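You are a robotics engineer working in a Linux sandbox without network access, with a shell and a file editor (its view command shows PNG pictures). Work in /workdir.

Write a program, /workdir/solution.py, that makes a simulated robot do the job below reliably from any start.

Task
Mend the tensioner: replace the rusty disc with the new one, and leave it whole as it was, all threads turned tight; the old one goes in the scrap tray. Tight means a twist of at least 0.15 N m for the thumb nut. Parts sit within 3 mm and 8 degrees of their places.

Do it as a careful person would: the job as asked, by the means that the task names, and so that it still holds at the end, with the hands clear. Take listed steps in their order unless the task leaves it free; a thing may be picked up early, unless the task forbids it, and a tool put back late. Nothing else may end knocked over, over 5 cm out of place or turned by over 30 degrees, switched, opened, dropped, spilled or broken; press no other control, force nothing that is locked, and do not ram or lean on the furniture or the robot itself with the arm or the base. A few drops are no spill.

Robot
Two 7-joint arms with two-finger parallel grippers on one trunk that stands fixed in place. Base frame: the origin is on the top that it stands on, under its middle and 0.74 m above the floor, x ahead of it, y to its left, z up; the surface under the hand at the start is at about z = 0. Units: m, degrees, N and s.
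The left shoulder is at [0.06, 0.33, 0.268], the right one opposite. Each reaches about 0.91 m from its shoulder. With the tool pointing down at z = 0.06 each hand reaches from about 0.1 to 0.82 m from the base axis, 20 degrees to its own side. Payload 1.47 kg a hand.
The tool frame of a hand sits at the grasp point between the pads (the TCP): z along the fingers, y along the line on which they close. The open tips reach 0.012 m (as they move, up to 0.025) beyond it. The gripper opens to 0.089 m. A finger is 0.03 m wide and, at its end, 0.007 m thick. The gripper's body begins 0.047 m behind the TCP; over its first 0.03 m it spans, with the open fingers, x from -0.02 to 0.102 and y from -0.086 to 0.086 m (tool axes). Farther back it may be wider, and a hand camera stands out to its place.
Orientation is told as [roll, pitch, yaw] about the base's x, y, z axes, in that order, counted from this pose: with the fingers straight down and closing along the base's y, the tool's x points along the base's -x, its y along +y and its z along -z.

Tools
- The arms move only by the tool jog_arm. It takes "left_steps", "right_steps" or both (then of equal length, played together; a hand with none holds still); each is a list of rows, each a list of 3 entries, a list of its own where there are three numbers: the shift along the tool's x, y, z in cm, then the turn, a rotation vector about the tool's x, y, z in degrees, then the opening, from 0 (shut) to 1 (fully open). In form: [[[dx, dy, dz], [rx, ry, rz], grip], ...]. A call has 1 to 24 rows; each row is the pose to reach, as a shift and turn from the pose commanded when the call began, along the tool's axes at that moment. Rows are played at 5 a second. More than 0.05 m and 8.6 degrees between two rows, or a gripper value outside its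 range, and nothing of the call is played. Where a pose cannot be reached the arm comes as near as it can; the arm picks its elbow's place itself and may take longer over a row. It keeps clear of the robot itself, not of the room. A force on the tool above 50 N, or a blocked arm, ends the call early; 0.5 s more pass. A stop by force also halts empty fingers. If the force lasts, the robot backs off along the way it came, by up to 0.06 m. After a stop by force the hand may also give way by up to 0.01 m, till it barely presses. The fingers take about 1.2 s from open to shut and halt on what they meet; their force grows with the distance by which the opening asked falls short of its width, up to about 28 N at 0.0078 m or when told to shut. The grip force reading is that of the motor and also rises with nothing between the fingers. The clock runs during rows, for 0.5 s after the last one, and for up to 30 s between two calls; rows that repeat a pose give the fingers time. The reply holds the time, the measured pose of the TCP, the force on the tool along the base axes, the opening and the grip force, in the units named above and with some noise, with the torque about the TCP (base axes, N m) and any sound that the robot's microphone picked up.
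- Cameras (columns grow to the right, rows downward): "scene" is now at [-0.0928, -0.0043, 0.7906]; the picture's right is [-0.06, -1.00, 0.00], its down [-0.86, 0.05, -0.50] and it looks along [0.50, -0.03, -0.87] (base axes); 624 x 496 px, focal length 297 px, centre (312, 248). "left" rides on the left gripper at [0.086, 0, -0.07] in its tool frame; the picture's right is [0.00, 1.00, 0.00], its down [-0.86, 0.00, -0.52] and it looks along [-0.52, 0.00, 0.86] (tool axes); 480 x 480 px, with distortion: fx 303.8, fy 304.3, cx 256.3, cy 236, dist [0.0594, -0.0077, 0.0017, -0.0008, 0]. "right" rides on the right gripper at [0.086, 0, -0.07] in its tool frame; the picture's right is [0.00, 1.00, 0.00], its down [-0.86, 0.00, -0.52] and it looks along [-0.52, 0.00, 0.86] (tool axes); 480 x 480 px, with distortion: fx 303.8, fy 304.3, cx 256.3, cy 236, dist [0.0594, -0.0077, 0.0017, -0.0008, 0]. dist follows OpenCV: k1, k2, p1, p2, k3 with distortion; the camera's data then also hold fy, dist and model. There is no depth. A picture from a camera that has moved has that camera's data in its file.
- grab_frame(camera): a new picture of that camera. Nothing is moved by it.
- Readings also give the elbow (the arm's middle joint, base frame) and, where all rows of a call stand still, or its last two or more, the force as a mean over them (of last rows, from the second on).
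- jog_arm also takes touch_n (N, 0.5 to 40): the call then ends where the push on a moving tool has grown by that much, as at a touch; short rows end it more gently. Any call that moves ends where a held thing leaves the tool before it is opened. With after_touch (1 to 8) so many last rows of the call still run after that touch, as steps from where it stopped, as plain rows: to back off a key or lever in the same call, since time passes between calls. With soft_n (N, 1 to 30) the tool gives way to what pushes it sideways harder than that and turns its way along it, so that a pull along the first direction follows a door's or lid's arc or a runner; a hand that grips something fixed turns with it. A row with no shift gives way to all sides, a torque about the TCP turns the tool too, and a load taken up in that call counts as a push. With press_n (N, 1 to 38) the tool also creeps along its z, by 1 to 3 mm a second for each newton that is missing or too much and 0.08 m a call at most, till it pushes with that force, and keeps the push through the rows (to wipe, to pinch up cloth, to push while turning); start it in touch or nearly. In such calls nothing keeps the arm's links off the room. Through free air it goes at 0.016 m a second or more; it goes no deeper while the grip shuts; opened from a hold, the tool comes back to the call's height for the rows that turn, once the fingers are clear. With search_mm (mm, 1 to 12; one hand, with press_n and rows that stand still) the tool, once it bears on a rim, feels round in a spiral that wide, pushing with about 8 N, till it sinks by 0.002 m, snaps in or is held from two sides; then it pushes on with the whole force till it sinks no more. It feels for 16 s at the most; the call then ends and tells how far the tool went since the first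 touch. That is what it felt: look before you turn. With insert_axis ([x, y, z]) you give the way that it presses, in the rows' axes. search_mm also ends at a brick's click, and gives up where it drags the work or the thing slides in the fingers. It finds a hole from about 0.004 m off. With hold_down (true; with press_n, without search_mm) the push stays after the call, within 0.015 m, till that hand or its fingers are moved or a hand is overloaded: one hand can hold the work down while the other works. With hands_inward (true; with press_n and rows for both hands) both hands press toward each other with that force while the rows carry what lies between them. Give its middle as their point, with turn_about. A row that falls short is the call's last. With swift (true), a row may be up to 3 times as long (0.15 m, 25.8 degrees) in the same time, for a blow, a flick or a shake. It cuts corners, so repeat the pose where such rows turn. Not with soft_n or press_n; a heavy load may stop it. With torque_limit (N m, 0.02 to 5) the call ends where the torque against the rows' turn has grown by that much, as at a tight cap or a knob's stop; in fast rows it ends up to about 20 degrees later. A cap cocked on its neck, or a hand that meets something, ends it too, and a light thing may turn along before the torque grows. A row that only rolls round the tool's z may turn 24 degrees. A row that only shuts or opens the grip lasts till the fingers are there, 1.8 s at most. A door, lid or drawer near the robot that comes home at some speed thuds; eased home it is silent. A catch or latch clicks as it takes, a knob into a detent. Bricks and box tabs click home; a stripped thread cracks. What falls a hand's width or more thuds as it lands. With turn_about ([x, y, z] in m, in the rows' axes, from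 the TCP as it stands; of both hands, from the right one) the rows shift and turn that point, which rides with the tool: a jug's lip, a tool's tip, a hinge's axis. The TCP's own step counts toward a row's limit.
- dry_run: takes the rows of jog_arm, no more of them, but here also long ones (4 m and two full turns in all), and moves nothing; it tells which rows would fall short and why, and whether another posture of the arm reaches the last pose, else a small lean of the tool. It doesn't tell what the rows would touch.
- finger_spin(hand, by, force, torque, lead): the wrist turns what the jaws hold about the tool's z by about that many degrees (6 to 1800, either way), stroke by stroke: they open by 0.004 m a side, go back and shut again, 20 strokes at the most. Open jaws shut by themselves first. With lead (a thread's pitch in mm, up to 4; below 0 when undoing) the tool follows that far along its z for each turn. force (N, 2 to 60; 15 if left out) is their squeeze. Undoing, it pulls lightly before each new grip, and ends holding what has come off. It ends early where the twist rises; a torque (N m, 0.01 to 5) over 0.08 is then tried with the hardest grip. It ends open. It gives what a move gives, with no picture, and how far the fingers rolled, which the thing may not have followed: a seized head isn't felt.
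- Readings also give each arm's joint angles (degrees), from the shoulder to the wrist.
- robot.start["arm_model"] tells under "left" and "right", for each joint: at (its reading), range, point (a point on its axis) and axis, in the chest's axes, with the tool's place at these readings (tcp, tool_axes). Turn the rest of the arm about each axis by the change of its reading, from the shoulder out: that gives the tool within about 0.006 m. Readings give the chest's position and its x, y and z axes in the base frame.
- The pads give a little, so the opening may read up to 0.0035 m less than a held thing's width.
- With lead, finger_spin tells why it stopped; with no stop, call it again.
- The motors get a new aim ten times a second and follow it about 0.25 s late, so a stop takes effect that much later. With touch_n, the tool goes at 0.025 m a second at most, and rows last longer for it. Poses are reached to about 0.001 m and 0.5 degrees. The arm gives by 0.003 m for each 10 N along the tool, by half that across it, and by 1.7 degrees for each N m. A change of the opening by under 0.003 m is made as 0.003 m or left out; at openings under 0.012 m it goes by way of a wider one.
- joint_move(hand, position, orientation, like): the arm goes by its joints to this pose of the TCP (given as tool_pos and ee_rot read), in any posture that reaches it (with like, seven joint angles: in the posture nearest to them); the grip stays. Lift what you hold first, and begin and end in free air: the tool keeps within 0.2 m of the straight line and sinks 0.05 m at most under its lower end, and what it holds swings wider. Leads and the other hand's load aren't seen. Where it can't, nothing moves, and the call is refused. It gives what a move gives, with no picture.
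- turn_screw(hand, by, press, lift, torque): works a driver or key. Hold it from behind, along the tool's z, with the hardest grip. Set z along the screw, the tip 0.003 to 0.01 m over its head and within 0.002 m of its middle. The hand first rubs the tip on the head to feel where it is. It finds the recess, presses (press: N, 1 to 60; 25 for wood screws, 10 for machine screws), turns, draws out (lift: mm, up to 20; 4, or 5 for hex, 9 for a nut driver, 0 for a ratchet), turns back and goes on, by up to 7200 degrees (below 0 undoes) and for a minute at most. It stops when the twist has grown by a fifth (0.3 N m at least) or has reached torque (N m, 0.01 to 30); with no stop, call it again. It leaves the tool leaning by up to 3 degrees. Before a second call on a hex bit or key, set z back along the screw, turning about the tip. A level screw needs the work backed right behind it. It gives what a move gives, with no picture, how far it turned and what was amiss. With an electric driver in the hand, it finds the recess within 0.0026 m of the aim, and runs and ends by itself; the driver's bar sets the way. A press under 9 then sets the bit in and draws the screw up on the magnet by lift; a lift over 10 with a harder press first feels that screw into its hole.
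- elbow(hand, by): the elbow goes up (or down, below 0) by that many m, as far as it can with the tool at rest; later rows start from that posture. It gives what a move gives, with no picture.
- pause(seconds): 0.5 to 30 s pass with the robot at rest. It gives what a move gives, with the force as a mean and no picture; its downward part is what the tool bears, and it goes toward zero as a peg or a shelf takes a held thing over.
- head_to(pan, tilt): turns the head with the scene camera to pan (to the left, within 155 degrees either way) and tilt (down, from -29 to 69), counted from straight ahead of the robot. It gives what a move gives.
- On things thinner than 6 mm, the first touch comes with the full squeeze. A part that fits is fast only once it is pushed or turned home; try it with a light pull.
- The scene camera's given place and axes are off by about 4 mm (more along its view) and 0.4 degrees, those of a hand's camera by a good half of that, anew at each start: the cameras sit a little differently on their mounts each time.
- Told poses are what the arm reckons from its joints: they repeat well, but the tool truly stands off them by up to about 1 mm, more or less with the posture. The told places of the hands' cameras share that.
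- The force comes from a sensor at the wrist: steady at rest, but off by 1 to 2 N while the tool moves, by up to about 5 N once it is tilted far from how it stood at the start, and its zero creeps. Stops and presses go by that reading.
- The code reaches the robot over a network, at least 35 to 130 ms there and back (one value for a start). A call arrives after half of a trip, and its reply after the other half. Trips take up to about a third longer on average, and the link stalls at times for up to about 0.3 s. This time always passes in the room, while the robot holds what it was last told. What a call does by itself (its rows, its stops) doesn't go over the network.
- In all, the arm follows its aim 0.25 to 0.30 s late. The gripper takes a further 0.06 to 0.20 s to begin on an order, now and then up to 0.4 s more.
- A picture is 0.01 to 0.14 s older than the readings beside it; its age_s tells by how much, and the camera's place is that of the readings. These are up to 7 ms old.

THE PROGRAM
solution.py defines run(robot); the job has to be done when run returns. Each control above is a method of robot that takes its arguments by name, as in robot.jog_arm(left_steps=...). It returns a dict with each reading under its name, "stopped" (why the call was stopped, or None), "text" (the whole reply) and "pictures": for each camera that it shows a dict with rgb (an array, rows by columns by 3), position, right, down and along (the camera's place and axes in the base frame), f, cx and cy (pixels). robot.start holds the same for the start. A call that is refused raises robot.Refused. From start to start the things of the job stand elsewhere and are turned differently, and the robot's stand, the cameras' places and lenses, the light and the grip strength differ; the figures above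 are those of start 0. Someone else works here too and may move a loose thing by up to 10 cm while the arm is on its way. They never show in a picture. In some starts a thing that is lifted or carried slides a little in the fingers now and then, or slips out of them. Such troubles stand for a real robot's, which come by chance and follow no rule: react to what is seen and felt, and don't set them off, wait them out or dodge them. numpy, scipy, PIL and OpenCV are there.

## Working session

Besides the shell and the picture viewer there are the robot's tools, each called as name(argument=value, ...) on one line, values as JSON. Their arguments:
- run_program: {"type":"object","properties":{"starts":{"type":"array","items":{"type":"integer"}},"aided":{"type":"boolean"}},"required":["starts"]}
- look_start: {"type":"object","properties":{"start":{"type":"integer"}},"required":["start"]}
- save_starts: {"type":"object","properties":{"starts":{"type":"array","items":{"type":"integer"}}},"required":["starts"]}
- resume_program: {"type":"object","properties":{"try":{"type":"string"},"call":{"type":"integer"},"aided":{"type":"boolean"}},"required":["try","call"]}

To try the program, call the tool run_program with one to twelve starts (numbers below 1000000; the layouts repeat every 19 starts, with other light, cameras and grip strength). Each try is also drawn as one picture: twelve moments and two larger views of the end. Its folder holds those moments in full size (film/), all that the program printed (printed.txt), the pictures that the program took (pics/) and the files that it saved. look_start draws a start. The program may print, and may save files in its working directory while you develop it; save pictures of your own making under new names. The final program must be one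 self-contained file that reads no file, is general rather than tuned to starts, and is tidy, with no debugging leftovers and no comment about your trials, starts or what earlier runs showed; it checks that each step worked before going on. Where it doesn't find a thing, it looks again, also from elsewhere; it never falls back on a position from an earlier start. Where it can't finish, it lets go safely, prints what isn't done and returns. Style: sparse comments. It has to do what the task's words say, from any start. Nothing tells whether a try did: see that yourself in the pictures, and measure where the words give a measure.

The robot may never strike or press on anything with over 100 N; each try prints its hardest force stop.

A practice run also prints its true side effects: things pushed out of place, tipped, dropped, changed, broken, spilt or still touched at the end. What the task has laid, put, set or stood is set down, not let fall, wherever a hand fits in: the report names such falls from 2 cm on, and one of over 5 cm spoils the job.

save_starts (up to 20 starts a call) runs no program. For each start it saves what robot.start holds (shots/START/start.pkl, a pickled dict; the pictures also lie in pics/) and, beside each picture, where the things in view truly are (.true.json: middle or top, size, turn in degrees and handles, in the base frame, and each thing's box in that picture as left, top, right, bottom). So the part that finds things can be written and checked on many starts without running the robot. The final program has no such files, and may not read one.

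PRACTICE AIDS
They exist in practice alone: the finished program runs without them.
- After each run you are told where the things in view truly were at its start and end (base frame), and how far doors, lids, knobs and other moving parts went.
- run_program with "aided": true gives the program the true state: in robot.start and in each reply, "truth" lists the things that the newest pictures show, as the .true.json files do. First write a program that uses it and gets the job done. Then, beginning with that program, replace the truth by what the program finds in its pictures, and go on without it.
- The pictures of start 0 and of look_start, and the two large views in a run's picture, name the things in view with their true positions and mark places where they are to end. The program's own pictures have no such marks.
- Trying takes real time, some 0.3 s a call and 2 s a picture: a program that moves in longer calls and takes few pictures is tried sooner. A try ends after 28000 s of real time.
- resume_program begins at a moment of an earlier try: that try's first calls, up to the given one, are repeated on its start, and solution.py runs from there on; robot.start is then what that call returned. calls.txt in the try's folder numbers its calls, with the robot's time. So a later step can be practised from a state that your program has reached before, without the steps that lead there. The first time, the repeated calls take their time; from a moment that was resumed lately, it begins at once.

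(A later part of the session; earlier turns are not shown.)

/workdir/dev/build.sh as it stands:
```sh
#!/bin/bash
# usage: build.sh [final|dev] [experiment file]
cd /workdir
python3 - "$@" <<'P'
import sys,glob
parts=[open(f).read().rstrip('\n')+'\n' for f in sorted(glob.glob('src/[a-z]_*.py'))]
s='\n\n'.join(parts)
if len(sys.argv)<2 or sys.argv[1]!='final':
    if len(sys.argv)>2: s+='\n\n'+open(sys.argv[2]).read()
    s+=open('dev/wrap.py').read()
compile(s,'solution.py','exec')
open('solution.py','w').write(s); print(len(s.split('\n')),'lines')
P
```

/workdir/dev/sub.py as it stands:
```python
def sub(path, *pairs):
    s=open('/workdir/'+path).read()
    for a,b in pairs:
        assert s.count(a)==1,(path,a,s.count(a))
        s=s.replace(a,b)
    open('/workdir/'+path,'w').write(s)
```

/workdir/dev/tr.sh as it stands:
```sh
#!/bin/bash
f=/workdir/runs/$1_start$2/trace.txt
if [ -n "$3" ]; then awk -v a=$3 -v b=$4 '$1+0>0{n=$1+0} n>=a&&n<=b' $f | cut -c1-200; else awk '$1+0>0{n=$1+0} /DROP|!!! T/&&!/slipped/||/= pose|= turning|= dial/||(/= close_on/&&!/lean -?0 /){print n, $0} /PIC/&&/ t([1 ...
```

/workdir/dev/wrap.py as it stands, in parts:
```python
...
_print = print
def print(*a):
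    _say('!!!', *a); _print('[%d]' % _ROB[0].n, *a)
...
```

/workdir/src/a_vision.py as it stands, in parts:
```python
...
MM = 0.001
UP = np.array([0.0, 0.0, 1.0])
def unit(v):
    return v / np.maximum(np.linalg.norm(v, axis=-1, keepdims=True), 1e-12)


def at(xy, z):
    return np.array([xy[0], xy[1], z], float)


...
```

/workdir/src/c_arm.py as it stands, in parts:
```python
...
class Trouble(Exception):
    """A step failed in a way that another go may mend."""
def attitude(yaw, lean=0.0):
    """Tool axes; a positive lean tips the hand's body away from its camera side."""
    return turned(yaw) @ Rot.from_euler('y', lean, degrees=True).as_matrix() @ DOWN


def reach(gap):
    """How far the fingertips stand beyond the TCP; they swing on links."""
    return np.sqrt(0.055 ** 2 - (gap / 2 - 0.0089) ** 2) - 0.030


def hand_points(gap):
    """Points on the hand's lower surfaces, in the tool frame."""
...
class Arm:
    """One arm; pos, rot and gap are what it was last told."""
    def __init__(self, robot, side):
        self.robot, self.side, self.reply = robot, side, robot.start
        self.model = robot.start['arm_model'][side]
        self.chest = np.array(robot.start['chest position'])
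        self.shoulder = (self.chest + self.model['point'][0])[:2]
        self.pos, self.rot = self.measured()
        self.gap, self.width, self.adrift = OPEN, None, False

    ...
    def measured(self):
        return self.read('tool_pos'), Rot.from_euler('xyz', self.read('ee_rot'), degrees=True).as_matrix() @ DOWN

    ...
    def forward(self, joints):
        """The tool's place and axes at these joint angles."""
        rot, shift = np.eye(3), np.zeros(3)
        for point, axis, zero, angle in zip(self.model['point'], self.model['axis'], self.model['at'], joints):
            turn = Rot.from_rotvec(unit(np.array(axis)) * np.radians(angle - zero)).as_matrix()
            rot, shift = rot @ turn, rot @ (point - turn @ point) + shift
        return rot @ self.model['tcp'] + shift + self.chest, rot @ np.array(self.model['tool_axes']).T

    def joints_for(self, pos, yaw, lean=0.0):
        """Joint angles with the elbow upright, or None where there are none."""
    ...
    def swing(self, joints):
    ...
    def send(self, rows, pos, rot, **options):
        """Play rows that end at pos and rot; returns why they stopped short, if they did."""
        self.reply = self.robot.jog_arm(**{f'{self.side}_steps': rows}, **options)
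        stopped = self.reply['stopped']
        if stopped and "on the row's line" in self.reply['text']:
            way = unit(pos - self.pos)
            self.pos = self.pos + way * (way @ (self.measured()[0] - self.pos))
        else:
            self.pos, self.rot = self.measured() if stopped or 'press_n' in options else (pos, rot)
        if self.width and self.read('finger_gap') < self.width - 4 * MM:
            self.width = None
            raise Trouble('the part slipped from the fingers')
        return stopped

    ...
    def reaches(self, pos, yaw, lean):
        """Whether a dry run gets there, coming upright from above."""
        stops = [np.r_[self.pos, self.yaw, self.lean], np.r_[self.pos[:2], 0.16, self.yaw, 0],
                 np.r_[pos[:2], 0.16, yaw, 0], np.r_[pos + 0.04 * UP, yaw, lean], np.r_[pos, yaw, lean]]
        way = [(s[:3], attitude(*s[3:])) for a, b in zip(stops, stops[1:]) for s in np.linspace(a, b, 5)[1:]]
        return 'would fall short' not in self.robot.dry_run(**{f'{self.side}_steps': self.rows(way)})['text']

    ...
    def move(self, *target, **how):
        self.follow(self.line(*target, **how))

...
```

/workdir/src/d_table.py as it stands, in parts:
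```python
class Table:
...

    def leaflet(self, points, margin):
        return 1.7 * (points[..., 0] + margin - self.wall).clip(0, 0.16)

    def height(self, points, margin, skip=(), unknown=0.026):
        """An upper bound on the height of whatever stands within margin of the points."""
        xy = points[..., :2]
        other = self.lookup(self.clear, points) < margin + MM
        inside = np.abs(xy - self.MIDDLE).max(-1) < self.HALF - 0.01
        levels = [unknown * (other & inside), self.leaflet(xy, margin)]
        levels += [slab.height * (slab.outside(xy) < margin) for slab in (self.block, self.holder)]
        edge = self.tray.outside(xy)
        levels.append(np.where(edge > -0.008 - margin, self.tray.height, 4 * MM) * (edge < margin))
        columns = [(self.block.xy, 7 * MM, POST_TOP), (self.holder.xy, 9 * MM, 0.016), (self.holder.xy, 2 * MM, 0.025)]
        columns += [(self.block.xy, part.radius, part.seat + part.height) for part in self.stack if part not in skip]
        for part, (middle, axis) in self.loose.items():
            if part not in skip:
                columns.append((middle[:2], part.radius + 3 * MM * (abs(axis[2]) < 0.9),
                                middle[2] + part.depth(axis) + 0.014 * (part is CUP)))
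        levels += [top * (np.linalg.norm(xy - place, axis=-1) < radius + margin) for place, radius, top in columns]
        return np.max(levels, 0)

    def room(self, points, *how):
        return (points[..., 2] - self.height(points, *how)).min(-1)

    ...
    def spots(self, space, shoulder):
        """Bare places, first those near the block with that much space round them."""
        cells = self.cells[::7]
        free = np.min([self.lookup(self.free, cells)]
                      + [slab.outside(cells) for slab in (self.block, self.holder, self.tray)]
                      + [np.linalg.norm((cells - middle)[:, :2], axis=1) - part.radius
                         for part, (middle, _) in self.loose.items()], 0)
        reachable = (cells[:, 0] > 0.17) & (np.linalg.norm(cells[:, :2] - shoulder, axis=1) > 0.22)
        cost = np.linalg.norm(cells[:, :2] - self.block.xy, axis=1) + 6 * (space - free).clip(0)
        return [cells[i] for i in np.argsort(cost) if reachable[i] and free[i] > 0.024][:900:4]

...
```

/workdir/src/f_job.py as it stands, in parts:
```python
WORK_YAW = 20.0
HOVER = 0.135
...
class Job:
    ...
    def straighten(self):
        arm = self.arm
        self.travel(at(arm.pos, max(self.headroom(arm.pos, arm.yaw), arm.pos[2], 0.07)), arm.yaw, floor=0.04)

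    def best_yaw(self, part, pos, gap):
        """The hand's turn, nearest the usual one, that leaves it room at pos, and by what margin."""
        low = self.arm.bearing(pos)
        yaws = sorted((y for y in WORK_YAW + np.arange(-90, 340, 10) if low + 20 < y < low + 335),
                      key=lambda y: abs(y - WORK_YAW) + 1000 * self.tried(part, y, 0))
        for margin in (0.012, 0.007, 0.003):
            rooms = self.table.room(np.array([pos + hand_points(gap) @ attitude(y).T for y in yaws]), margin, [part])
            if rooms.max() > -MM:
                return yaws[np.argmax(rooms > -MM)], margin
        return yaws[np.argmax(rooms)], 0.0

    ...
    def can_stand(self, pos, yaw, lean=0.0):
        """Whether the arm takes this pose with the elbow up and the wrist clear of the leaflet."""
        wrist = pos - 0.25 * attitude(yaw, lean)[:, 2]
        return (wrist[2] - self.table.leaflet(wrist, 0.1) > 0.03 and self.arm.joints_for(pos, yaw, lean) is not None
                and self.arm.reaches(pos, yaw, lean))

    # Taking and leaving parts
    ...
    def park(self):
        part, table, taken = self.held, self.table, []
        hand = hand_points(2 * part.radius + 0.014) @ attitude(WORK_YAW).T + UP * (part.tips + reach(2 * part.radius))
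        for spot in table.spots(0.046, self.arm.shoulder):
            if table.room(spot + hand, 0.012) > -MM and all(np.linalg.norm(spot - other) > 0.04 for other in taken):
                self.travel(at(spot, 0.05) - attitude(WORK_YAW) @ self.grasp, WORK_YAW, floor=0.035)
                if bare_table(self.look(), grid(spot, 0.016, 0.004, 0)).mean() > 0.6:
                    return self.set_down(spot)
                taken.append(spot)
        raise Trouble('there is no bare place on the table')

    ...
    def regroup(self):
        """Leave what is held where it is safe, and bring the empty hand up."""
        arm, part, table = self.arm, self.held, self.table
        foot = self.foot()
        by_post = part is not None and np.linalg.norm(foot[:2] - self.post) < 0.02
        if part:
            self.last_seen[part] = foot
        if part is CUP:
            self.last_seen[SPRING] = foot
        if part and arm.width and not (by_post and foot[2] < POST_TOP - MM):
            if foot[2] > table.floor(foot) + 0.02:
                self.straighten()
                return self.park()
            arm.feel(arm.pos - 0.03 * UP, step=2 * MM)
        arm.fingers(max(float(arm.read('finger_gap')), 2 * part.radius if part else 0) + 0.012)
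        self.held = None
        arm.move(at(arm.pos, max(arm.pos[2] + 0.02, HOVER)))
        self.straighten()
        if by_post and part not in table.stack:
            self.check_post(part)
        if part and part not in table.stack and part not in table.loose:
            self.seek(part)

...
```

```bash
cd /workdir && bash dev/tr.sh 025 5 | tail -22; bash dev/tr.sh 025 5 398 414 | cut -c1-200
```

```text
262 pose (spring cup) (0.8662, [ 224.8 -240.9 4.9], [0. 0. 1.])
262 pose (spring) (0.4706, [ 200.4 -211. 24.5], [ 0.2 -0.3 0.9])
269 close_on spring cup [ 222.1 -245.6 29. ] yaw 60 lean -22 w 25
281 turning_place (spring cup) ([ 220. -228. 0.], [ 202.8 -211.4 23.8], 136)
297 pose (spring cup) (0.8568, [ 215.3 -247.7 5.1], [0. 0. 1.])
297 pose (spring) (0.5909, [ 201.4 -216. 24.5], [ 0.2 -0.3 0.9])
383 pose (spring) (0.3974, [357.6 26.4 20.5], [-1. 0.2 0. ])
395 pose (spring) (0.7402, [226.4 66.8 10. ], [0. 0. 1.])
407 pose (spring) (0.8576, [ 186.4 -201. 10. ], [0. 0. 1.])
410 T: Trouble the arm fell short
412 T: Trouble the arm fell short
414 T: Trouble the arm fell short
416 T: Trouble the arm fell short
418 T: Trouble the arm fell short
420 T: Trouble the arm fell short
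422 T: Trouble the arm fell short
424 T: Trouble the arm fell short
426 T: Trouble the arm fell short
428 T: Trouble the arm fell short
430 T: Trouble the arm fell short
432 T: Trouble the arm fell short
433 T: Trouble the arm fell short
398 dry SHORT left hand would fall short: row 7, 8, 9, 10, 11, 12, 13, 14, 15, 16 (row 7: the arm would meet the robot's body; short by 0.016 m and 69.0 degrees; no
399 dry SHORT left hand would fall short: row 8, 9, 10, 11, 12, 13, 14, 15, 16 (row 8: the arm would meet the other arm; short by 0.032 m and 133.0 degrees; no clea
400 dry SHORT left hand would fall short: row 8, 9, 10, 11, 12, 13, 14, 15, 16 (row 8: the arm would meet the other arm; short by 0.032 m and 133.0 degrees; no clea
401 dry SHORT left hand would fall short: row 8, 9, 10, 11, 12, 13, 14, 15, 16 (row 8: the arm would meet the other arm; short by 0.032 m and 133.0 degrees; no clea
402 dry ok every row is in reach
403 651.0 travel<examine<<genexpr> [ 180.2 -223.8   59.7] [0.0, -0.2, 136.0] F [-0.8, -0.1, 0.5] T -0.01 g 0.0883 q3 28 q7 47  e[-0.2  0.1 -0.3]
404 PIC examine<<genexpr> 
405 dry ok every row is in reach
406 655.1 travel<examine<<genexpr> [ 179.8 -196.    59.9] [0.0, -0.1, -133.9] F [-1.0, 0.1, 0.4] T -0.01 g 0.0883 q3 11 q7 128  e[-0.1 -0.4 -0.1]
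407 PIC examine<<genexpr> 
      = pose (spring) (0.8576, [ 186.4 -201.    10. ], [0. 0. 1.])
408 661.0 fingers<approach<pick_up [ 179.8 -196.    59.8] [0.0, -0.1, -134.0] F [-1.2, 0.0, 0.5] T -0.01 g 0.0313 q3 11 q7 128  e[-0.1 -0.4 -0.2]
409 665.7 travel<approach<pick_up [ 183.8 -198.5  135. ] [-0.2, 0.1, 102.6] F [-1.0, -0.1, 0.5] T 0.0 g 0.0313 q3 30 q7 9  e[0.  0.3 0. ]
410 668.5 travel<approach<pick_up [ 185.9 -200.6  135. ] [0.1, 0.1, 36.6] F [-1.1, 0.2, 0.4] T -0.01 g 0.0313 q3 41 q7 -53 left hand out of reach, approached as far as the arm can: row 11 (row 11: the
!!! T: Trouble the arm fell short
411 669.8 fingers<regroup<experiment [ 185.9 -200.5  135. ] [0.0, 0.0, 36.4] F [-1.0, 0.0, 0.4] T -0.01 g 0.0432 q3 41 q7 -53  e[0.  0.1 0. ]
412 670.6 regroup<experiment [ 186.  -200.5  135. ] [0.0, 0.0, 36.4] F [-1.0, -0.2, 0.1] T -0.01 g 0.0432 q3 41 q7 -53 left hand out of reach, approached as far as the arm can: row 1 (row 1: the arm w
!!! T: Trouble the arm fell short
413 671.6 fingers<regroup<experiment [ 186.  -200.5  134.9] [0.0, 0.1, 36.4] F [-0.9, 0.0, 0.3] T -0.01 g 0.0552 q3 41 q7 -53  e[ 0.   0.  -0.1]
414 672.5 regroup<experiment [ 185.9 -200.5  134.9] [0.0, 0.1, 36.4] F [-0.8, 0.0, 0.3] T -0.01 g 0.0552 q3 41 q7 -53 left hand out of reach, approached as far as the arm can: row 1 (row 1: the arm wo
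!!! T: Trouble the arm fell short
```

```bash
cd /workdir && bash dev/tr.sh 025 6 | head -40; bash dev/tr.sh 025 6 255 280 | grep -v dry | cut -c1-200
```

```text
147 close_on spring cup [196.6 39.6 29.2] yaw 0 lean -22 w 25
172 turning_place (spring cup) ([ 260. -224. 0.], [ 275.9 -205.2 23.8], 49.86)
184 spring cup [ 260 -222 13] y-42 t90; tension spring [ 279 -195 8] y-32 t90
193 pose (spring cup) (0.6881, [ 260.6 -221.8 12.6], [671.4 741.1 0. ])
193 pose (spring) (0.5255, [ 277.6 -201.2 8.5], [0.3 0.9 0. ])
210 close_on spring cup [ 255.6 -227.3 30.4] yaw 227 lean 10 w 25
218 turning_place (spring cup) ([ 200. -230. 0.], [ 209.8 -232.8 28.3], 164)
238 pose (spring cup) (0.8223, [ 203.6 -230.7 4.9], [-0. 0. -1.])
238 pose (spring) (0.6264, [ 208.2 -232.2 10. ], [0. 0. 1.])
251 pose (spring cup) (0.8424, [ 203.8 -231. 4.9], [-0. 0. -1.])
251 pose (spring) (0.639, [ 208.8 -227.9 13.1], [ 435.3 -557.2 707.1])
259 close_on spring cup [ 208.9 -229.1 29. ] yaw 199 lean -22 w 25
271 turning_place (spring cup) ([ 334. -260. 0.], [ 336.1 -236.2 23.8], 84.92)
273 T: Trouble stopped in row 12 (left hand): the force on the tool passed its limit at 50 N (the readings are from after the stop
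277 spring cup [199 40 61] y91 t158
294 pose (spring cup) (0.881, [198.1 40.1 4.8], [-0. -0. -1.])
294 pose (spring) (0.2384, [199. 37. 10.], [0. 0. 1.])
302 close_on spring cup [197.9 38.7 29.5] yaw 80 lean -22 w 25
319 turning_place (spring cup) ([ 374. -270. 0.], [ 353.2 -256.8 23.8], 147.6)
380 pose (spring cup) (-0.25, [ 280.7 -197.5 5.7], [0. 0. 1.])
393 pose (spring cup) (0.1514, [ 368.6 -103. 12.9], [-0.3 0. 1. ])
405 pose (spring cup) (-0.166, [ 282. -190.4 10.6], [655.5 755.2 0. ])
418 pose (spring cup) (0.1903, [ 366.3 -100.3 20.9], [ 817.8 -575.5 0. ])
430 pose (spring cup) (0.3807, [263.4 -89.8 25.2], [-0.9 0.4 0. ])
430 T: Trouble the spring cup is not to be found
486 pose (spring cup) (-0.2515, [ 281.3 -197.5 4.9], [0. 0. 1.])
499 pose (spring cup) (0.1969, [ 368.6 -103.3 12.8], [-0.3 0.1 1. ])
512 pose (spring cup) (0.2195, [ 365.2 -100. 20.6], [-1. -0.1 0. ])
524 pose (spring cup) (-0.1689, [ 282.1 -190. 11.7], [635.3 772.3 0. ])
537 pose (spring cup) (0.3249, [266.3 -67.7 27.7], [303.3 599.2 740.9])
537 T: Trouble the spring cup is not to be found
593 pose (spring cup) (-0.2557, [ 280.1 -195.4 3.8], [ 0. -0. -1.])
606 pose (spring cup) (0.1726, [ 368.1 -102.4 12.9], [-0.2 -0. 1. ])
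619 pose (spring cup) (0.2257, [ 365.3 -100. 20.1], [-1. -0.1 0. ])
631 pose (spring cup) (-0.1956, [ 283.1 -189.2 12.7], [651.6 758.6 0. ])
644 pose (spring cup) (0.2921, [277.1 -95. 30.6], [-1. 0. -0.3])
644 T: Trouble the spring cup is not to be found
257 391.8 fingers<rehandle<pick_up [ 216.1 -216.    60.4] [0.0, -0.2, -130.7] F [1.0, 0.0, 0.0] T 0.0 g 0.0365 q3 -10 q7 118  e[-0.6 -0.5  0.4]
258 394.0 travel<lean_over<rehandle [ 208.9 -229.5   68.8] [0.0, -0.2, -160.1] F [1.0, 0.0, 0.0] T 0.0 g 0.0365 q3 -4 q7 92  e[-0.  -0.4 -0.2]
259 396.0 travel<lean_over<rehandle [ 209.3 -229.4   68.8] [0.1, -22.1, -159.8] F [1.7, -0.5, -0.1] T -0.06 g 0.0365 q3 4 q7 71  e[ 0.4 -0.3 -0.2]
      = close_on spring cup [ 208.9 -229.1   29. ] yaw 199 lean -22 w 25
260 398.6 feel<close_on<rehandle [ 208.8 -229.3   31.9] [0.1, -22.1, -159.8] F [1.7, -0.4, -0.2] T -0.04 g 0.0365 q3 5 q7 69  e[-0.1 -0.2  0.5]
261 399.8 feel<close_on<rehandle [ 208.7 -229.1   29.3] [0.1, -22.1, -159.8] F [1.7, -0.3, -0.2] T -0.04 g 0.0365 q3 5 q7 69  e[-0.2  0.   0.3]
262 401.1 fingers<grip<close_on [ 208.7 -229.1   29.3] [0.1, -22.0, -160.0] F [1.8, -0.3, -0.1] T -0.04 g 0.0249 q3 5 q7 68  e[-0.2  0.   0.3]
263 402.5 lift<rehandle<pick_up [ 208.5 -228.8   49.1] [0.1, -22.0, -160.0] F [1.6, -0.4, -0.6] T -0.05 g 0.0249 q3 5 q7 70  e[-0.4  0.3  0.1]
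264 404.7 travel<straighten<rehandle [ 209.  -229.4   71.1] [-0.1, 0.0, -159.8] F [0.9, 0.0, -0.1] T 0.0 g 0.0249 q3 -5 q7 92  e[ 0.1 -0.3  0.1]
      = turning_place (spring cup) ([ 334. -260.    0.], [ 336.1 -236.2   23.8], 84.92)
272 412.8 travel<lean_over<rehandle [ 335.6 -236.5   63.8] [-0.1, 0.0, 85.0] F [0.9, 0.0, -0.2] T 0.01 g 0.0249 q3 14 q7 -24  e[-0.5 -0.3 -0. ]
273 415.7 travel<lean_over<rehandle [ 336.5 -236.3   68.3] [-0.5, 62.0, 84.7] F [0.7, -1.6, -1.4] T -0.11 g 0.0249 q3 61 q7 -64 the left forearm leant on something, up to 10 N | stopped in row 12: the
!!! T: Trouble stopped in row 12 (left hand): the force on the tool passed its limit at 50 N (the readings are from after the stop); the commanded pose is now the measured one
274 418.7 travel<straighten<regroup [ 336.8 -236.6   69.3] [0.0, -0.1, 85.2] F [1.0, 0.1, -0.3] T 0.0 g 0.0249 q3 12 q7 -24 the left forearm leant on something, up to 5 N e[ 0.3 -0.3 -0.7]
275 423.4 travel<park<regroup [215.4  15.3  69.7] [-0.1, -0.1, 26.2] F [1.1, -0.1, 0.0] T 0.0 g 0.0249 q3 27 q7 -93  e[ 0.8  0.4 -0.3]
276 424.8 travel<park<regroup [201.8  41.2  86.4] [0.1, 0.1, 20.0] F [1.2, -0.1, -0.3] T -0.01 g 0.0249 q3 25 q7 -104  e[ 0.  -0.2 -0.5]
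277 PIC park<regroup spring cup [199  40  61] y91 t158
278 427.2 feel<lower<set_down [201.6  41.6  43.6] [0.1, 0.1, 20.0] F [1.0, 0.0, -0.1] T 0.01 g 0.0249 q3 26 q7 -100  e[-0.2  0.2 -0.3]
279 429.7 feel<lower<set_down [202.1  41.3  33.8] [0.1, 0.1, 20.0] F [1.1, 0.0, 0.4] T 0.0 g 0.0249 q3 26 q7 -99 stopped in row 10: touch; =line
280 430.7 fingers<release<set_down [202.1  41.3  33.7] [0.1, 0.1, 20.0] F [1.2, 0.0, 0.0] T 0.0 g 0.0368 q3 26 q7 -99  e[ 0.3 -0.1 -0.1]
```

```bash
cd /workdir && sed -n 270,275p runs/025_start6/calls.txt | cut -c1-200; cat > dev/x_tmp.py <<'E'
def experiment(robot):
    robot.start.setdefault('arm_model', _AM)
    job = Job(robot); arm = job.arm
    arm.gap = 0.0145
    for lean in (30, 45, 55, 60, 63, 66):
        try: arm.move(arm.pos, arm.yaw, lean)
        except Trouble: pass
        _print(lean, arm.reply['left_joint angles'], arm.reply['left_elbow'], arm.reply['left_force'], [l for l in arm.reply['text'].split('\n') if 'leant' in l])
        if lean in (55, 63): robot.grab_frame(camera='scene')
import pickle as _p
E
python3 - <<'E'
import pickle,glob
s=pickle.load(open(sorted(glob.glob('/workdir/shots/6/start.pkl'))[0],'rb'))
import numpy as np
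am=s['arm_model']
open('/workdir/dev/x_tmp.py','a').write('_AM = '+repr(am)+'\n')
print(am['left'])
E
bash dev/build.sh dev dev/x_tmp.py
```

```text
270 407.9 s dry_run
271 408.2 s dry_run
272 412.8 s jog_arm
273 415.7 s jog_arm
274 418.7 s jog_arm
275 423.4 s jog_arm
{'at': [78.5, -45.55, -41.87, 120.82, -28.7, 95.57, -136.64], 'range': [[-175.0, 175.0], [-116.0, 118.0], [-175.0, 175.0], [-3.0, 181.0], [-175.0, 175.0], [-95.0, 178.0], [-175.0, 175.0]], 'point': [[0.06, 0.33, 0.0], [0.06, 0.33, 0.0], [0.0183, 0.535, 0.2052], [0.0581, 0.5151, 0.2331], [0.3267, 0.3128, 0.3343], [0.3267, 0.3128, 0.3343], [0.3821, 0.2607, 0.2374]], 'axis': [[0.0, 0.0, -1.0], [0.9799, 0.1993, 0.0], [0.1423, -0.6996, -0.7003], [0.6365, 0.6064, -0.4765], [-0.7239, 0.683, -0.0978], [0.6861, 0.7275, 0.0016], [-0.0016, -0.0007, 1.0]], 'slides': [False, False, False, False, False, False, False], 'tcp': [0.3823, 0.2608, 0.0876], 'tool_axes': [[-1.0, -0.0005, -0.0016], [-0.0005, 1.0, 0.0007], [0.0016, 0.0007, -1.0]]}
1549 lines
```

resume_program(try="025_start6", call=272)

```text
start 6: the program ran to its end; ended at 420 s after 8 calls; force stops 0; side effects: tn cup is still touched; tn base is still touched; picture: runs/026_start6/film.png
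truly, at the start (base frame, m): tensioner block middle [0.303, 0.065, 0.048], turned -112.0 degrees; new disc middle [0.365, -0.103, 0.019], turned -127.0 degrees; spring cup middle [0.303, 0.065, 0.059], turned -112.0 degrees; number ring middle [0.303, 0.065, 0.082], turned -112.0 degrees; thumb nut middle [0.303, 0.065, 0.093], turned -112.0 degrees; rusty disc middle [0.303, 0.065, 0.053], turned -112.0 degrees; scrap tray top [0.248, -0.083, 0.004], turned -90.0 degrees; tensioner leaflet middle [0.569, -0.027, 0.133], turned -92.0 degrees; spare disc holder middle [0.365, -0.103, 0.013], turned -127.0 degrees; scrap tray middle [0.248, -0.083, 0.009], turned -90.0 degrees; parts board middle [0.308, 0.207, 0.013], turned 0.0 degrees; short frame clamp middle [0.388, 0.362, 0.007], turned -102.0 degrees; long frame clamp middle [0.248, 0.362, 0.007], turned -2.0 degrees; patchwork strip middle [0.403, 0.537, 0.027], turned -90.0 degrees
truly, at the end (base frame, m): tensioner block middle [0.303, 0.065, 0.048], turned -112.0 degrees; new disc middle [0.302, 0.065, 0.053], turned -127.0 degrees; spring cup middle [0.338, -0.263, 0.062], turned 173.0 degrees; tension spring middle [0.279, -0.195, 0.008], turned -32.0 degrees; number ring middle [0.402, 0.024, 0.005], turned -112.0 degrees; thumb nut middle [0.22, 0.094, 0.006], turned -92.0 degrees; rusty disc middle [0.247, -0.082, 0.007], turned -123.0 degrees; scrap tray top [0.248, -0.083, 0.004], turned -90.0 degrees; spare disc holder middle [0.365, -0.103, 0.012], turned -127.0 degrees; scrap tray middle [0.248, -0.083, 0.009], turned -90.0 degrees; tensioner leaflet middle [0.569, -0.027, 0.133], turned -92.0 degrees
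30 [30.7, 36.9, 32.5, 113.3, 1.9, 10.9, -43.0] [0.227, 0.1979, 0.4761] [0.5, -0.5, -0.7] []
45 [12.5, 48.3, 50.2, 120.6, 0.9, -7.2, -54.6] [0.287, 0.2378, 0.4378] [0.6, -0.8, -0.8] []
55 [3.6, 60.3, 57.6, 122.8, -6.1, -15.0, -60.1] [0.3254, 0.2689, 0.3891] [0.7, -1.4, -1.1] []
60 [0.2, 67.0, 59.8, 123.4, -10.7, -18.2, -62.8] [0.3399, 0.284, 0.3579] [0.8, -1.3, -1.5] []
[6] T: Trouble stopped in row 2 (left hand): the arm was blocked; the commanded pose is now the measured one
63 [-1.3, 70.4, 61.1, 123.1, -13.1, -19.1, -63.9] [0.3448, 0.291, 0.343] [0.8, -1.8, -1.4] ['the left forearm leant on something, up to 13 N']
[8] T: Trouble stopped in row 2 (left hand): the arm was blocked (forearm on something outside); the commanded pose is now the measured one
66 [-1.6, 71.0, 61.4, 123.0, -13.7, -19.5, -64.1] [0.346, 0.292, 0.34] [0.7, -1.7, -1.5] ['the left forearm leant on something, up to 15 N']
END 420.2 False tight False scrapped False
```

View /workdir/runs/025_start6/film.png

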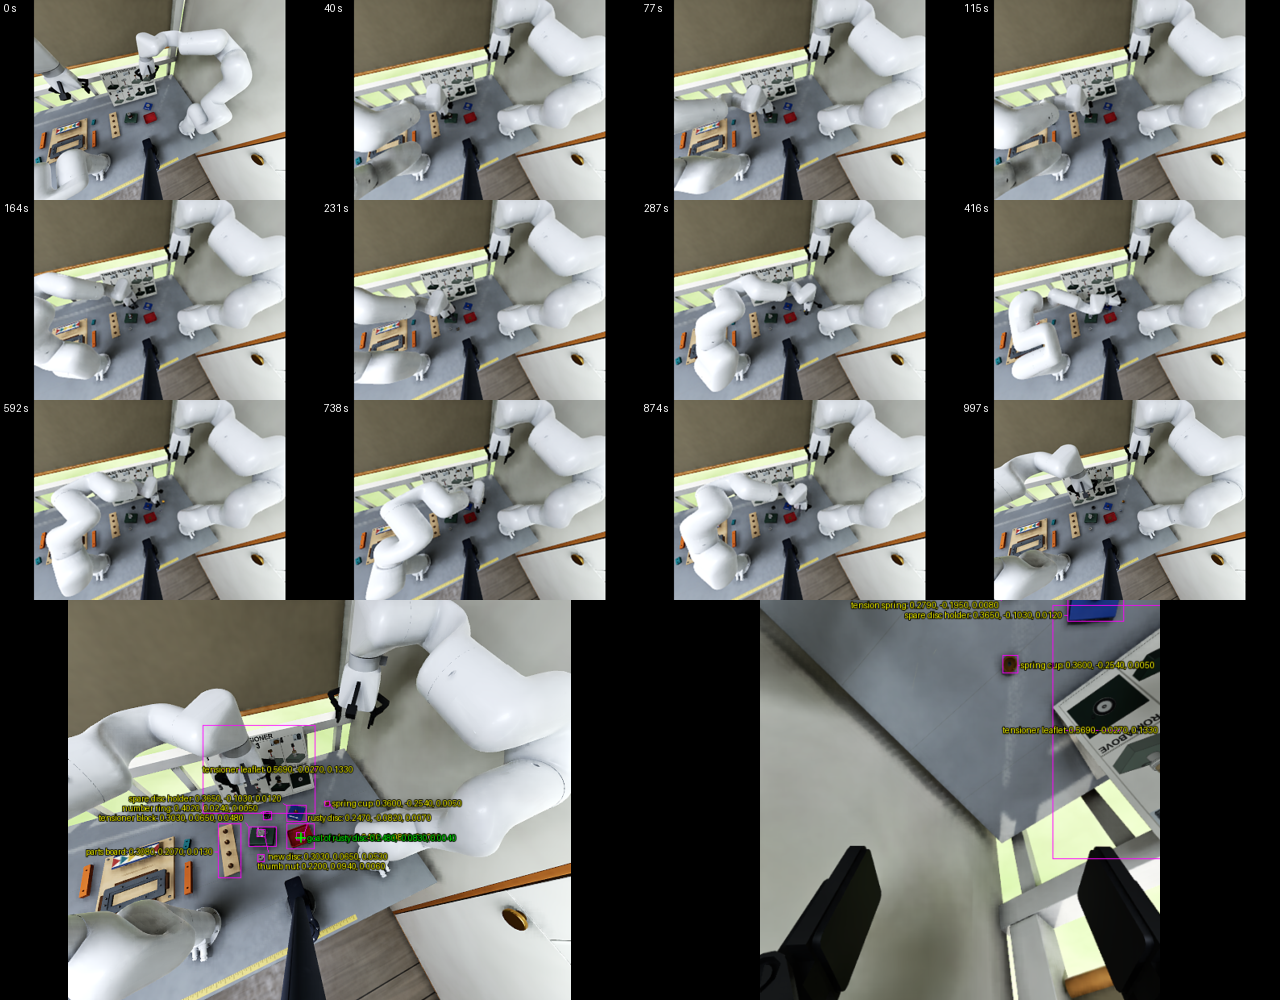

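```bash
cd /workdir && grep "^410 " runs/025_start5/trace.txt | cut -c130-600; cat > dev/x_tmp.py <<'E'
def experiment(robot):
    job = Job(robot)
    r = Arm(robot, 'right')
    for q in ([0, -30, 0, 112, 0, 98, -140], [0, -20, 0, 85, 0, 115, -140], [0, -30, 0, 90, 0, 90, -140], [0, -25, 0, 80, 0, 100, -140]):
        _print(q, np.round(r.forward(q)[0], 3), np.round(r.forward(q)[1][:, 2], 2))
    r.swing([0, -30, 0, 112, 0, 98, -140])
    robot.head_to(pan=-35, tilt=-5); robot.grab_frame(camera='scene')
E
bash dev/build.sh dev dev/x_tmp.py
```

```text
and out of reach, approached as far as the arm can: row 11 (row 11: the arm would meet the other arm; short by 0.0 m and 9.0 degrees) e[-0.5  0.4 77. ]
1545 lines
```

run_program(starts=[6], aided=true)

```text
start 6: the program ran to its end; ended at 4 s after 3 calls; force stops 0; side effects: none; picture: runs/027_start6/film.png
truly, at the start (base frame, m): tensioner block middle [0.303, 0.065, 0.048], turned -112.0 degrees; new disc middle [0.365, -0.103, 0.019], turned -127.0 degrees; spring cup middle [0.303, 0.065, 0.059], turned -112.0 degrees; number ring middle [0.303, 0.065, 0.082], turned -112.0 degrees; thumb nut middle [0.303, 0.065, 0.093], turned -112.0 degrees; rusty disc middle [0.303, 0.065, 0.053], turned -112.0 degrees; scrap tray top [0.248, -0.083, 0.004], turned -90.0 degrees; tensioner leaflet middle [0.569, -0.027, 0.133], turned -92.0 degrees; spare disc holder middle [0.365, -0.103, 0.013], turned -127.0 degrees; scrap tray middle [0.248, -0.083, 0.009], turned -90.0 degrees; parts board middle [0.308, 0.207, 0.013], turned 0.0 degrees; short frame clamp middle [0.388, 0.362, 0.007], turned -102.0 degrees; long frame clamp middle [0.248, 0.362, 0.007], turned -2.0 degrees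; patchwork strip middle [0.403, 0.537, 0.027], turned -90.0 degrees
truly, at the end (base frame, m): tensioner block middle [0.303, 0.065, 0.048], turned -112.0 degrees; new disc middle [0.365, -0.103, 0.019], turned -127.0 degrees; spring cup middle [0.303, 0.065, 0.059], turned -112.0 degrees; number ring middle [0.303, 0.065, 0.082], turned -112.0 degrees; thumb nut middle [0.303, 0.065, 0.093], turned -112.0 degrees; rusty disc middle [0.303, 0.065, 0.053], turned -112.0 degrees; parts board middle [0.308, 0.207, 0.013], turned 0.0 degrees; short frame clamp middle [0.388, 0.362, 0.007], turned -102.0 degrees; long frame clamp middle [0.248, 0.362, 0.007], turned -2.0 degrees; patchwork strip middle [0.403, 0.537, 0.027], turned -90.0 degrees; tensioner leaflet middle [0.569, -0.027, 0.133], turned -92.0 degrees
[0, -30, 0, 112, 0, 98, -140] [ 0.363 -0.33   0.426] [-0.  0. -1.]
[0, -20, 0, 85, 0, 115, -140] [ 0.363 -0.33   0.53 ] [-0.  0. -1.]
[0, -30, 0, 90, 0, 90, -140] [ 0.406 -0.33   0.611] [ 0.5   0.   -0.87]
[0, -25, 0, 80, 0, 100, -140] [ 0.393 -0.33   0.624] [ 0.42  0.   -0.91]
END 4.2 False tight False scrapped False
```

```bash
cd /workdir && ls runs/027_start6/pics; cp $(ls runs/027_start6/pics/*scene.png | tail -1) v/a.png
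```

```text
000_left.json
000_left.png
000_right.json
000_right.png
000_scene.json
000_scene.png
003_scene.json
003_scene.png
```

View /workdir/v/a.png

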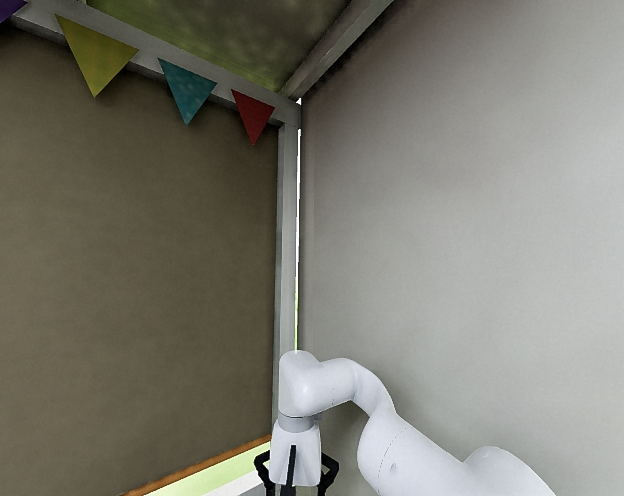

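```bash
cd /workdir && grep -h "out of reach" runs/01[789]_*/trace.txt runs/02[0-5]_*/trace.txt | sed 's/\[.*q7 *-\?[0-9]*//' | cut -c1-220 | awk '{$1="";$2="";print}' | sort | uniq -c | sort -rn | head -20; echo; grep -h "leant" runs/01[789]_*/trace.txt runs/02[0-5]_*/trace.txt | cut -c1-220 | head
```

```text
      4   regroup<experiment left hand out of reach, approached as far as the arm can: row 1 (row 1: the arm would meet the other arm; short by 0.02 m and 0.0 degrees) e[ 0. 0. -20.]
      2   regroup<experiment left hand out of reach, approached as far as the arm can: row 1 (row 1: the arm would meet the other arm; short by 0.02 m and 0.0 degrees) e[ 0.1 0. -20. ]
      2   regroup<experiment left hand out of reach, approached as far as the arm can: row 1 (row 1: the arm would meet the other arm; short by 0.02 m and 0.0 degrees) e[ -0.1 0. -20.1]
      1   withdraw<experiment left hand out of reach, approached as far as the arm can: row 1 (row 1: the arm would meet the other arm; short by 0.025 m and 0.0 degrees) e[ 0. 0. -100.]
      1   travel<stand_high<withdraw left hand out of reach, approached as far as the arm can: row 1 (row 1: the arm would meet the other arm; short by 0.009 m and 0.0 degrees) e[-154. -220.6 -165.2]
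      1   travel<approach<pick_up left hand out of reach, approached as far as the arm can: row 11 (row 11: the arm would meet the other arm; short by 0.0 m and 9.0 degrees) e[-0.5 0.4 77. ]
      1   regroup<experiment left hand out of reach, approached as far as the arm can: row 1 (row 1: the arm would meet the other arm; short by 0.02 m and 0.0 degrees) e[ 0.1 0.1 -20. ]
      1   regroup<experiment left hand out of reach, approached as far as the arm can: row 1 (row 1: the arm would meet the other arm; short by 0.02 m and 0.0 degrees) e[ 0. -0.1 -20. ]
      1   regroup<experiment left hand out of reach, approached as far as the arm can: row 1 (row 1: the arm would meet the other arm; short by 0.02 m and 0.0 degrees) e[ -0.1 0. -20. ]

350 566.5 feel<lower<rehandle [ 287.4 -228.1   38.5] [0.0, 66.3, 20.0] F [3.8, -2.0, -1.5] T -0.42 g 0.0348 q3 50 q7 -116 the left wrist leant on something, up to 14 N | stopped in row 7: the arm was blocked; =meas
273 415.7 travel<lean_over<rehandle [ 336.5 -236.3   68.3] [-0.5, 62.0, 84.7] F [0.7, -1.6, -1.4] T -0.11 g 0.0249 q3 61 q7 -64 the left forearm leant on something, up to 10 N | stopped in row 12: the force on the tool p
274 418.7 travel<straighten<regroup [ 336.8 -236.6   69.3] [0.0, -0.1, 85.2] F [1.0, 0.1, -0.3] T 0.0 g 0.0249 q3 12 q7 -24 the left forearm leant on something, up to 5 N e[ 0.3 -0.3 -0.7]
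```

```bash
cd /workdir && cat > /tmp/ed.py <<'E'
import sys; sys.path.insert(0,'/workdir/dev')
from sub import sub
sub('src/c_arm.py',
 ("""        stopped = self.reply['stopped']
        if stopped and "on the row's line" in self.reply['text']:""",
  """        stopped, text = self.reply['stopped'], self.reply['text']
        if 'out of reach' in text and not stopped:
            self.pos, self.rot = self.measured()
            raise Trouble('the arm cannot reach there')
        if stopped and "on the row's line" in text:"""))
sub('src/d_table.py',
 ("        reachable = (cells[:, 0] > 0.17) & (np.linalg.norm(cells[:, :2] - shoulder, axis=1) > 0.22)\n",
  """        own, other = (np.linalg.norm(cells[:, :2] - shoulder * (1, side), axis=1) for side in (1, -1))
        reachable = (cells[:, 0] > 0.17) & (own > 0.22) & (other > 0.24)
"""),
 ("""    def leaflet(self, points, margin):
        return 1.7 * (points[..., 0] + margin - self.wall).clip(0, 0.16)

""",""),
 ("        levels = [unknown * (other & inside), self.leaflet(xy, margin)]\n",
  "        levels = [unknown * (other & inside), 1.7 * (xy[..., 0] + margin - self.wall).clip(0, 0.16)]\n"))
sub('src/f_job.py',
 ('''        """Whether the arm takes this pose with the elbow up and the wrist clear of the leaflet."""
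        wrist = pos - 0.25 * attitude(yaw, lean)[:, 2]
        return (wrist[2] - self.table.leaflet(wrist, 0.1) > 0.03 and self.arm.joints_for(pos, yaw, lean) is not None
                and self.arm.reaches(pos, yaw, lean))
''','''        """Whether the arm takes this pose with the elbow up, and wrist and forearm clear of what stands there."""
        arm, wrist = self.arm, pos - 0.25 * attitude(yaw, lean)[:, 2]
        forearm = wrist + np.outer(np.arange(0, 0.21, 0.03), at(unit(arm.shoulder - wrist[:2]), 0.6))
        return (self.table.room(forearm, 0.06) > 0.105 and arm.joints_for(pos, yaw, lean) is not None
                and arm.reaches(pos, yaw, lean))
'''),
 ("""            if rooms.max() > -MM:
                return yaws[np.argmax(rooms > -MM)], margin
""","""            roomy = [yaw for yaw, room in zip(yaws, rooms) if room > -MM]
            if roomy:
                return next((yaw for yaw in roomy if self.arm.reaches(pos, yaw, 0)), roomy[0]), margin
"""),
 ("""        hand = hand_points(2 * part.radius + 0.014) @ attitude(WORK_YAW).T + UP * (part.tips + reach(2 * part.radius))
""","""        hand = hand_points(2 * part.radius + 0.014) @ attitude(WORK_YAW).T + UP * (MM + reach(2 * part.radius))
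"""),
 ("swing([0, -30, 0, 112, 0, 98, -140])","swing([0, -22, 0, 76, 0, 104, -140])"),
 ("""        arm.move(at(arm.pos, max(arm.pos[2] + 0.02, HOVER)))
        self.straighten()
""","""        try:
            arm.move(at(arm.pos, max(arm.pos[2] + 0.02, HOVER)))
        except Trouble:  # hemmed in by the other arm
            arm.move(arm.pos + at(0.06 * unit(arm.shoulder - arm.pos[:2]), 0))
        self.straighten()
"""))
E
python3 /tmp/ed.py; grep -n leaflet src/*.py; bash dev/build.sh dev dev/x_flip.py
```

```text
src/d_table.py:40:            # The leaflet is the one wide thing beyond the block; it leans back.
1582 lines
```

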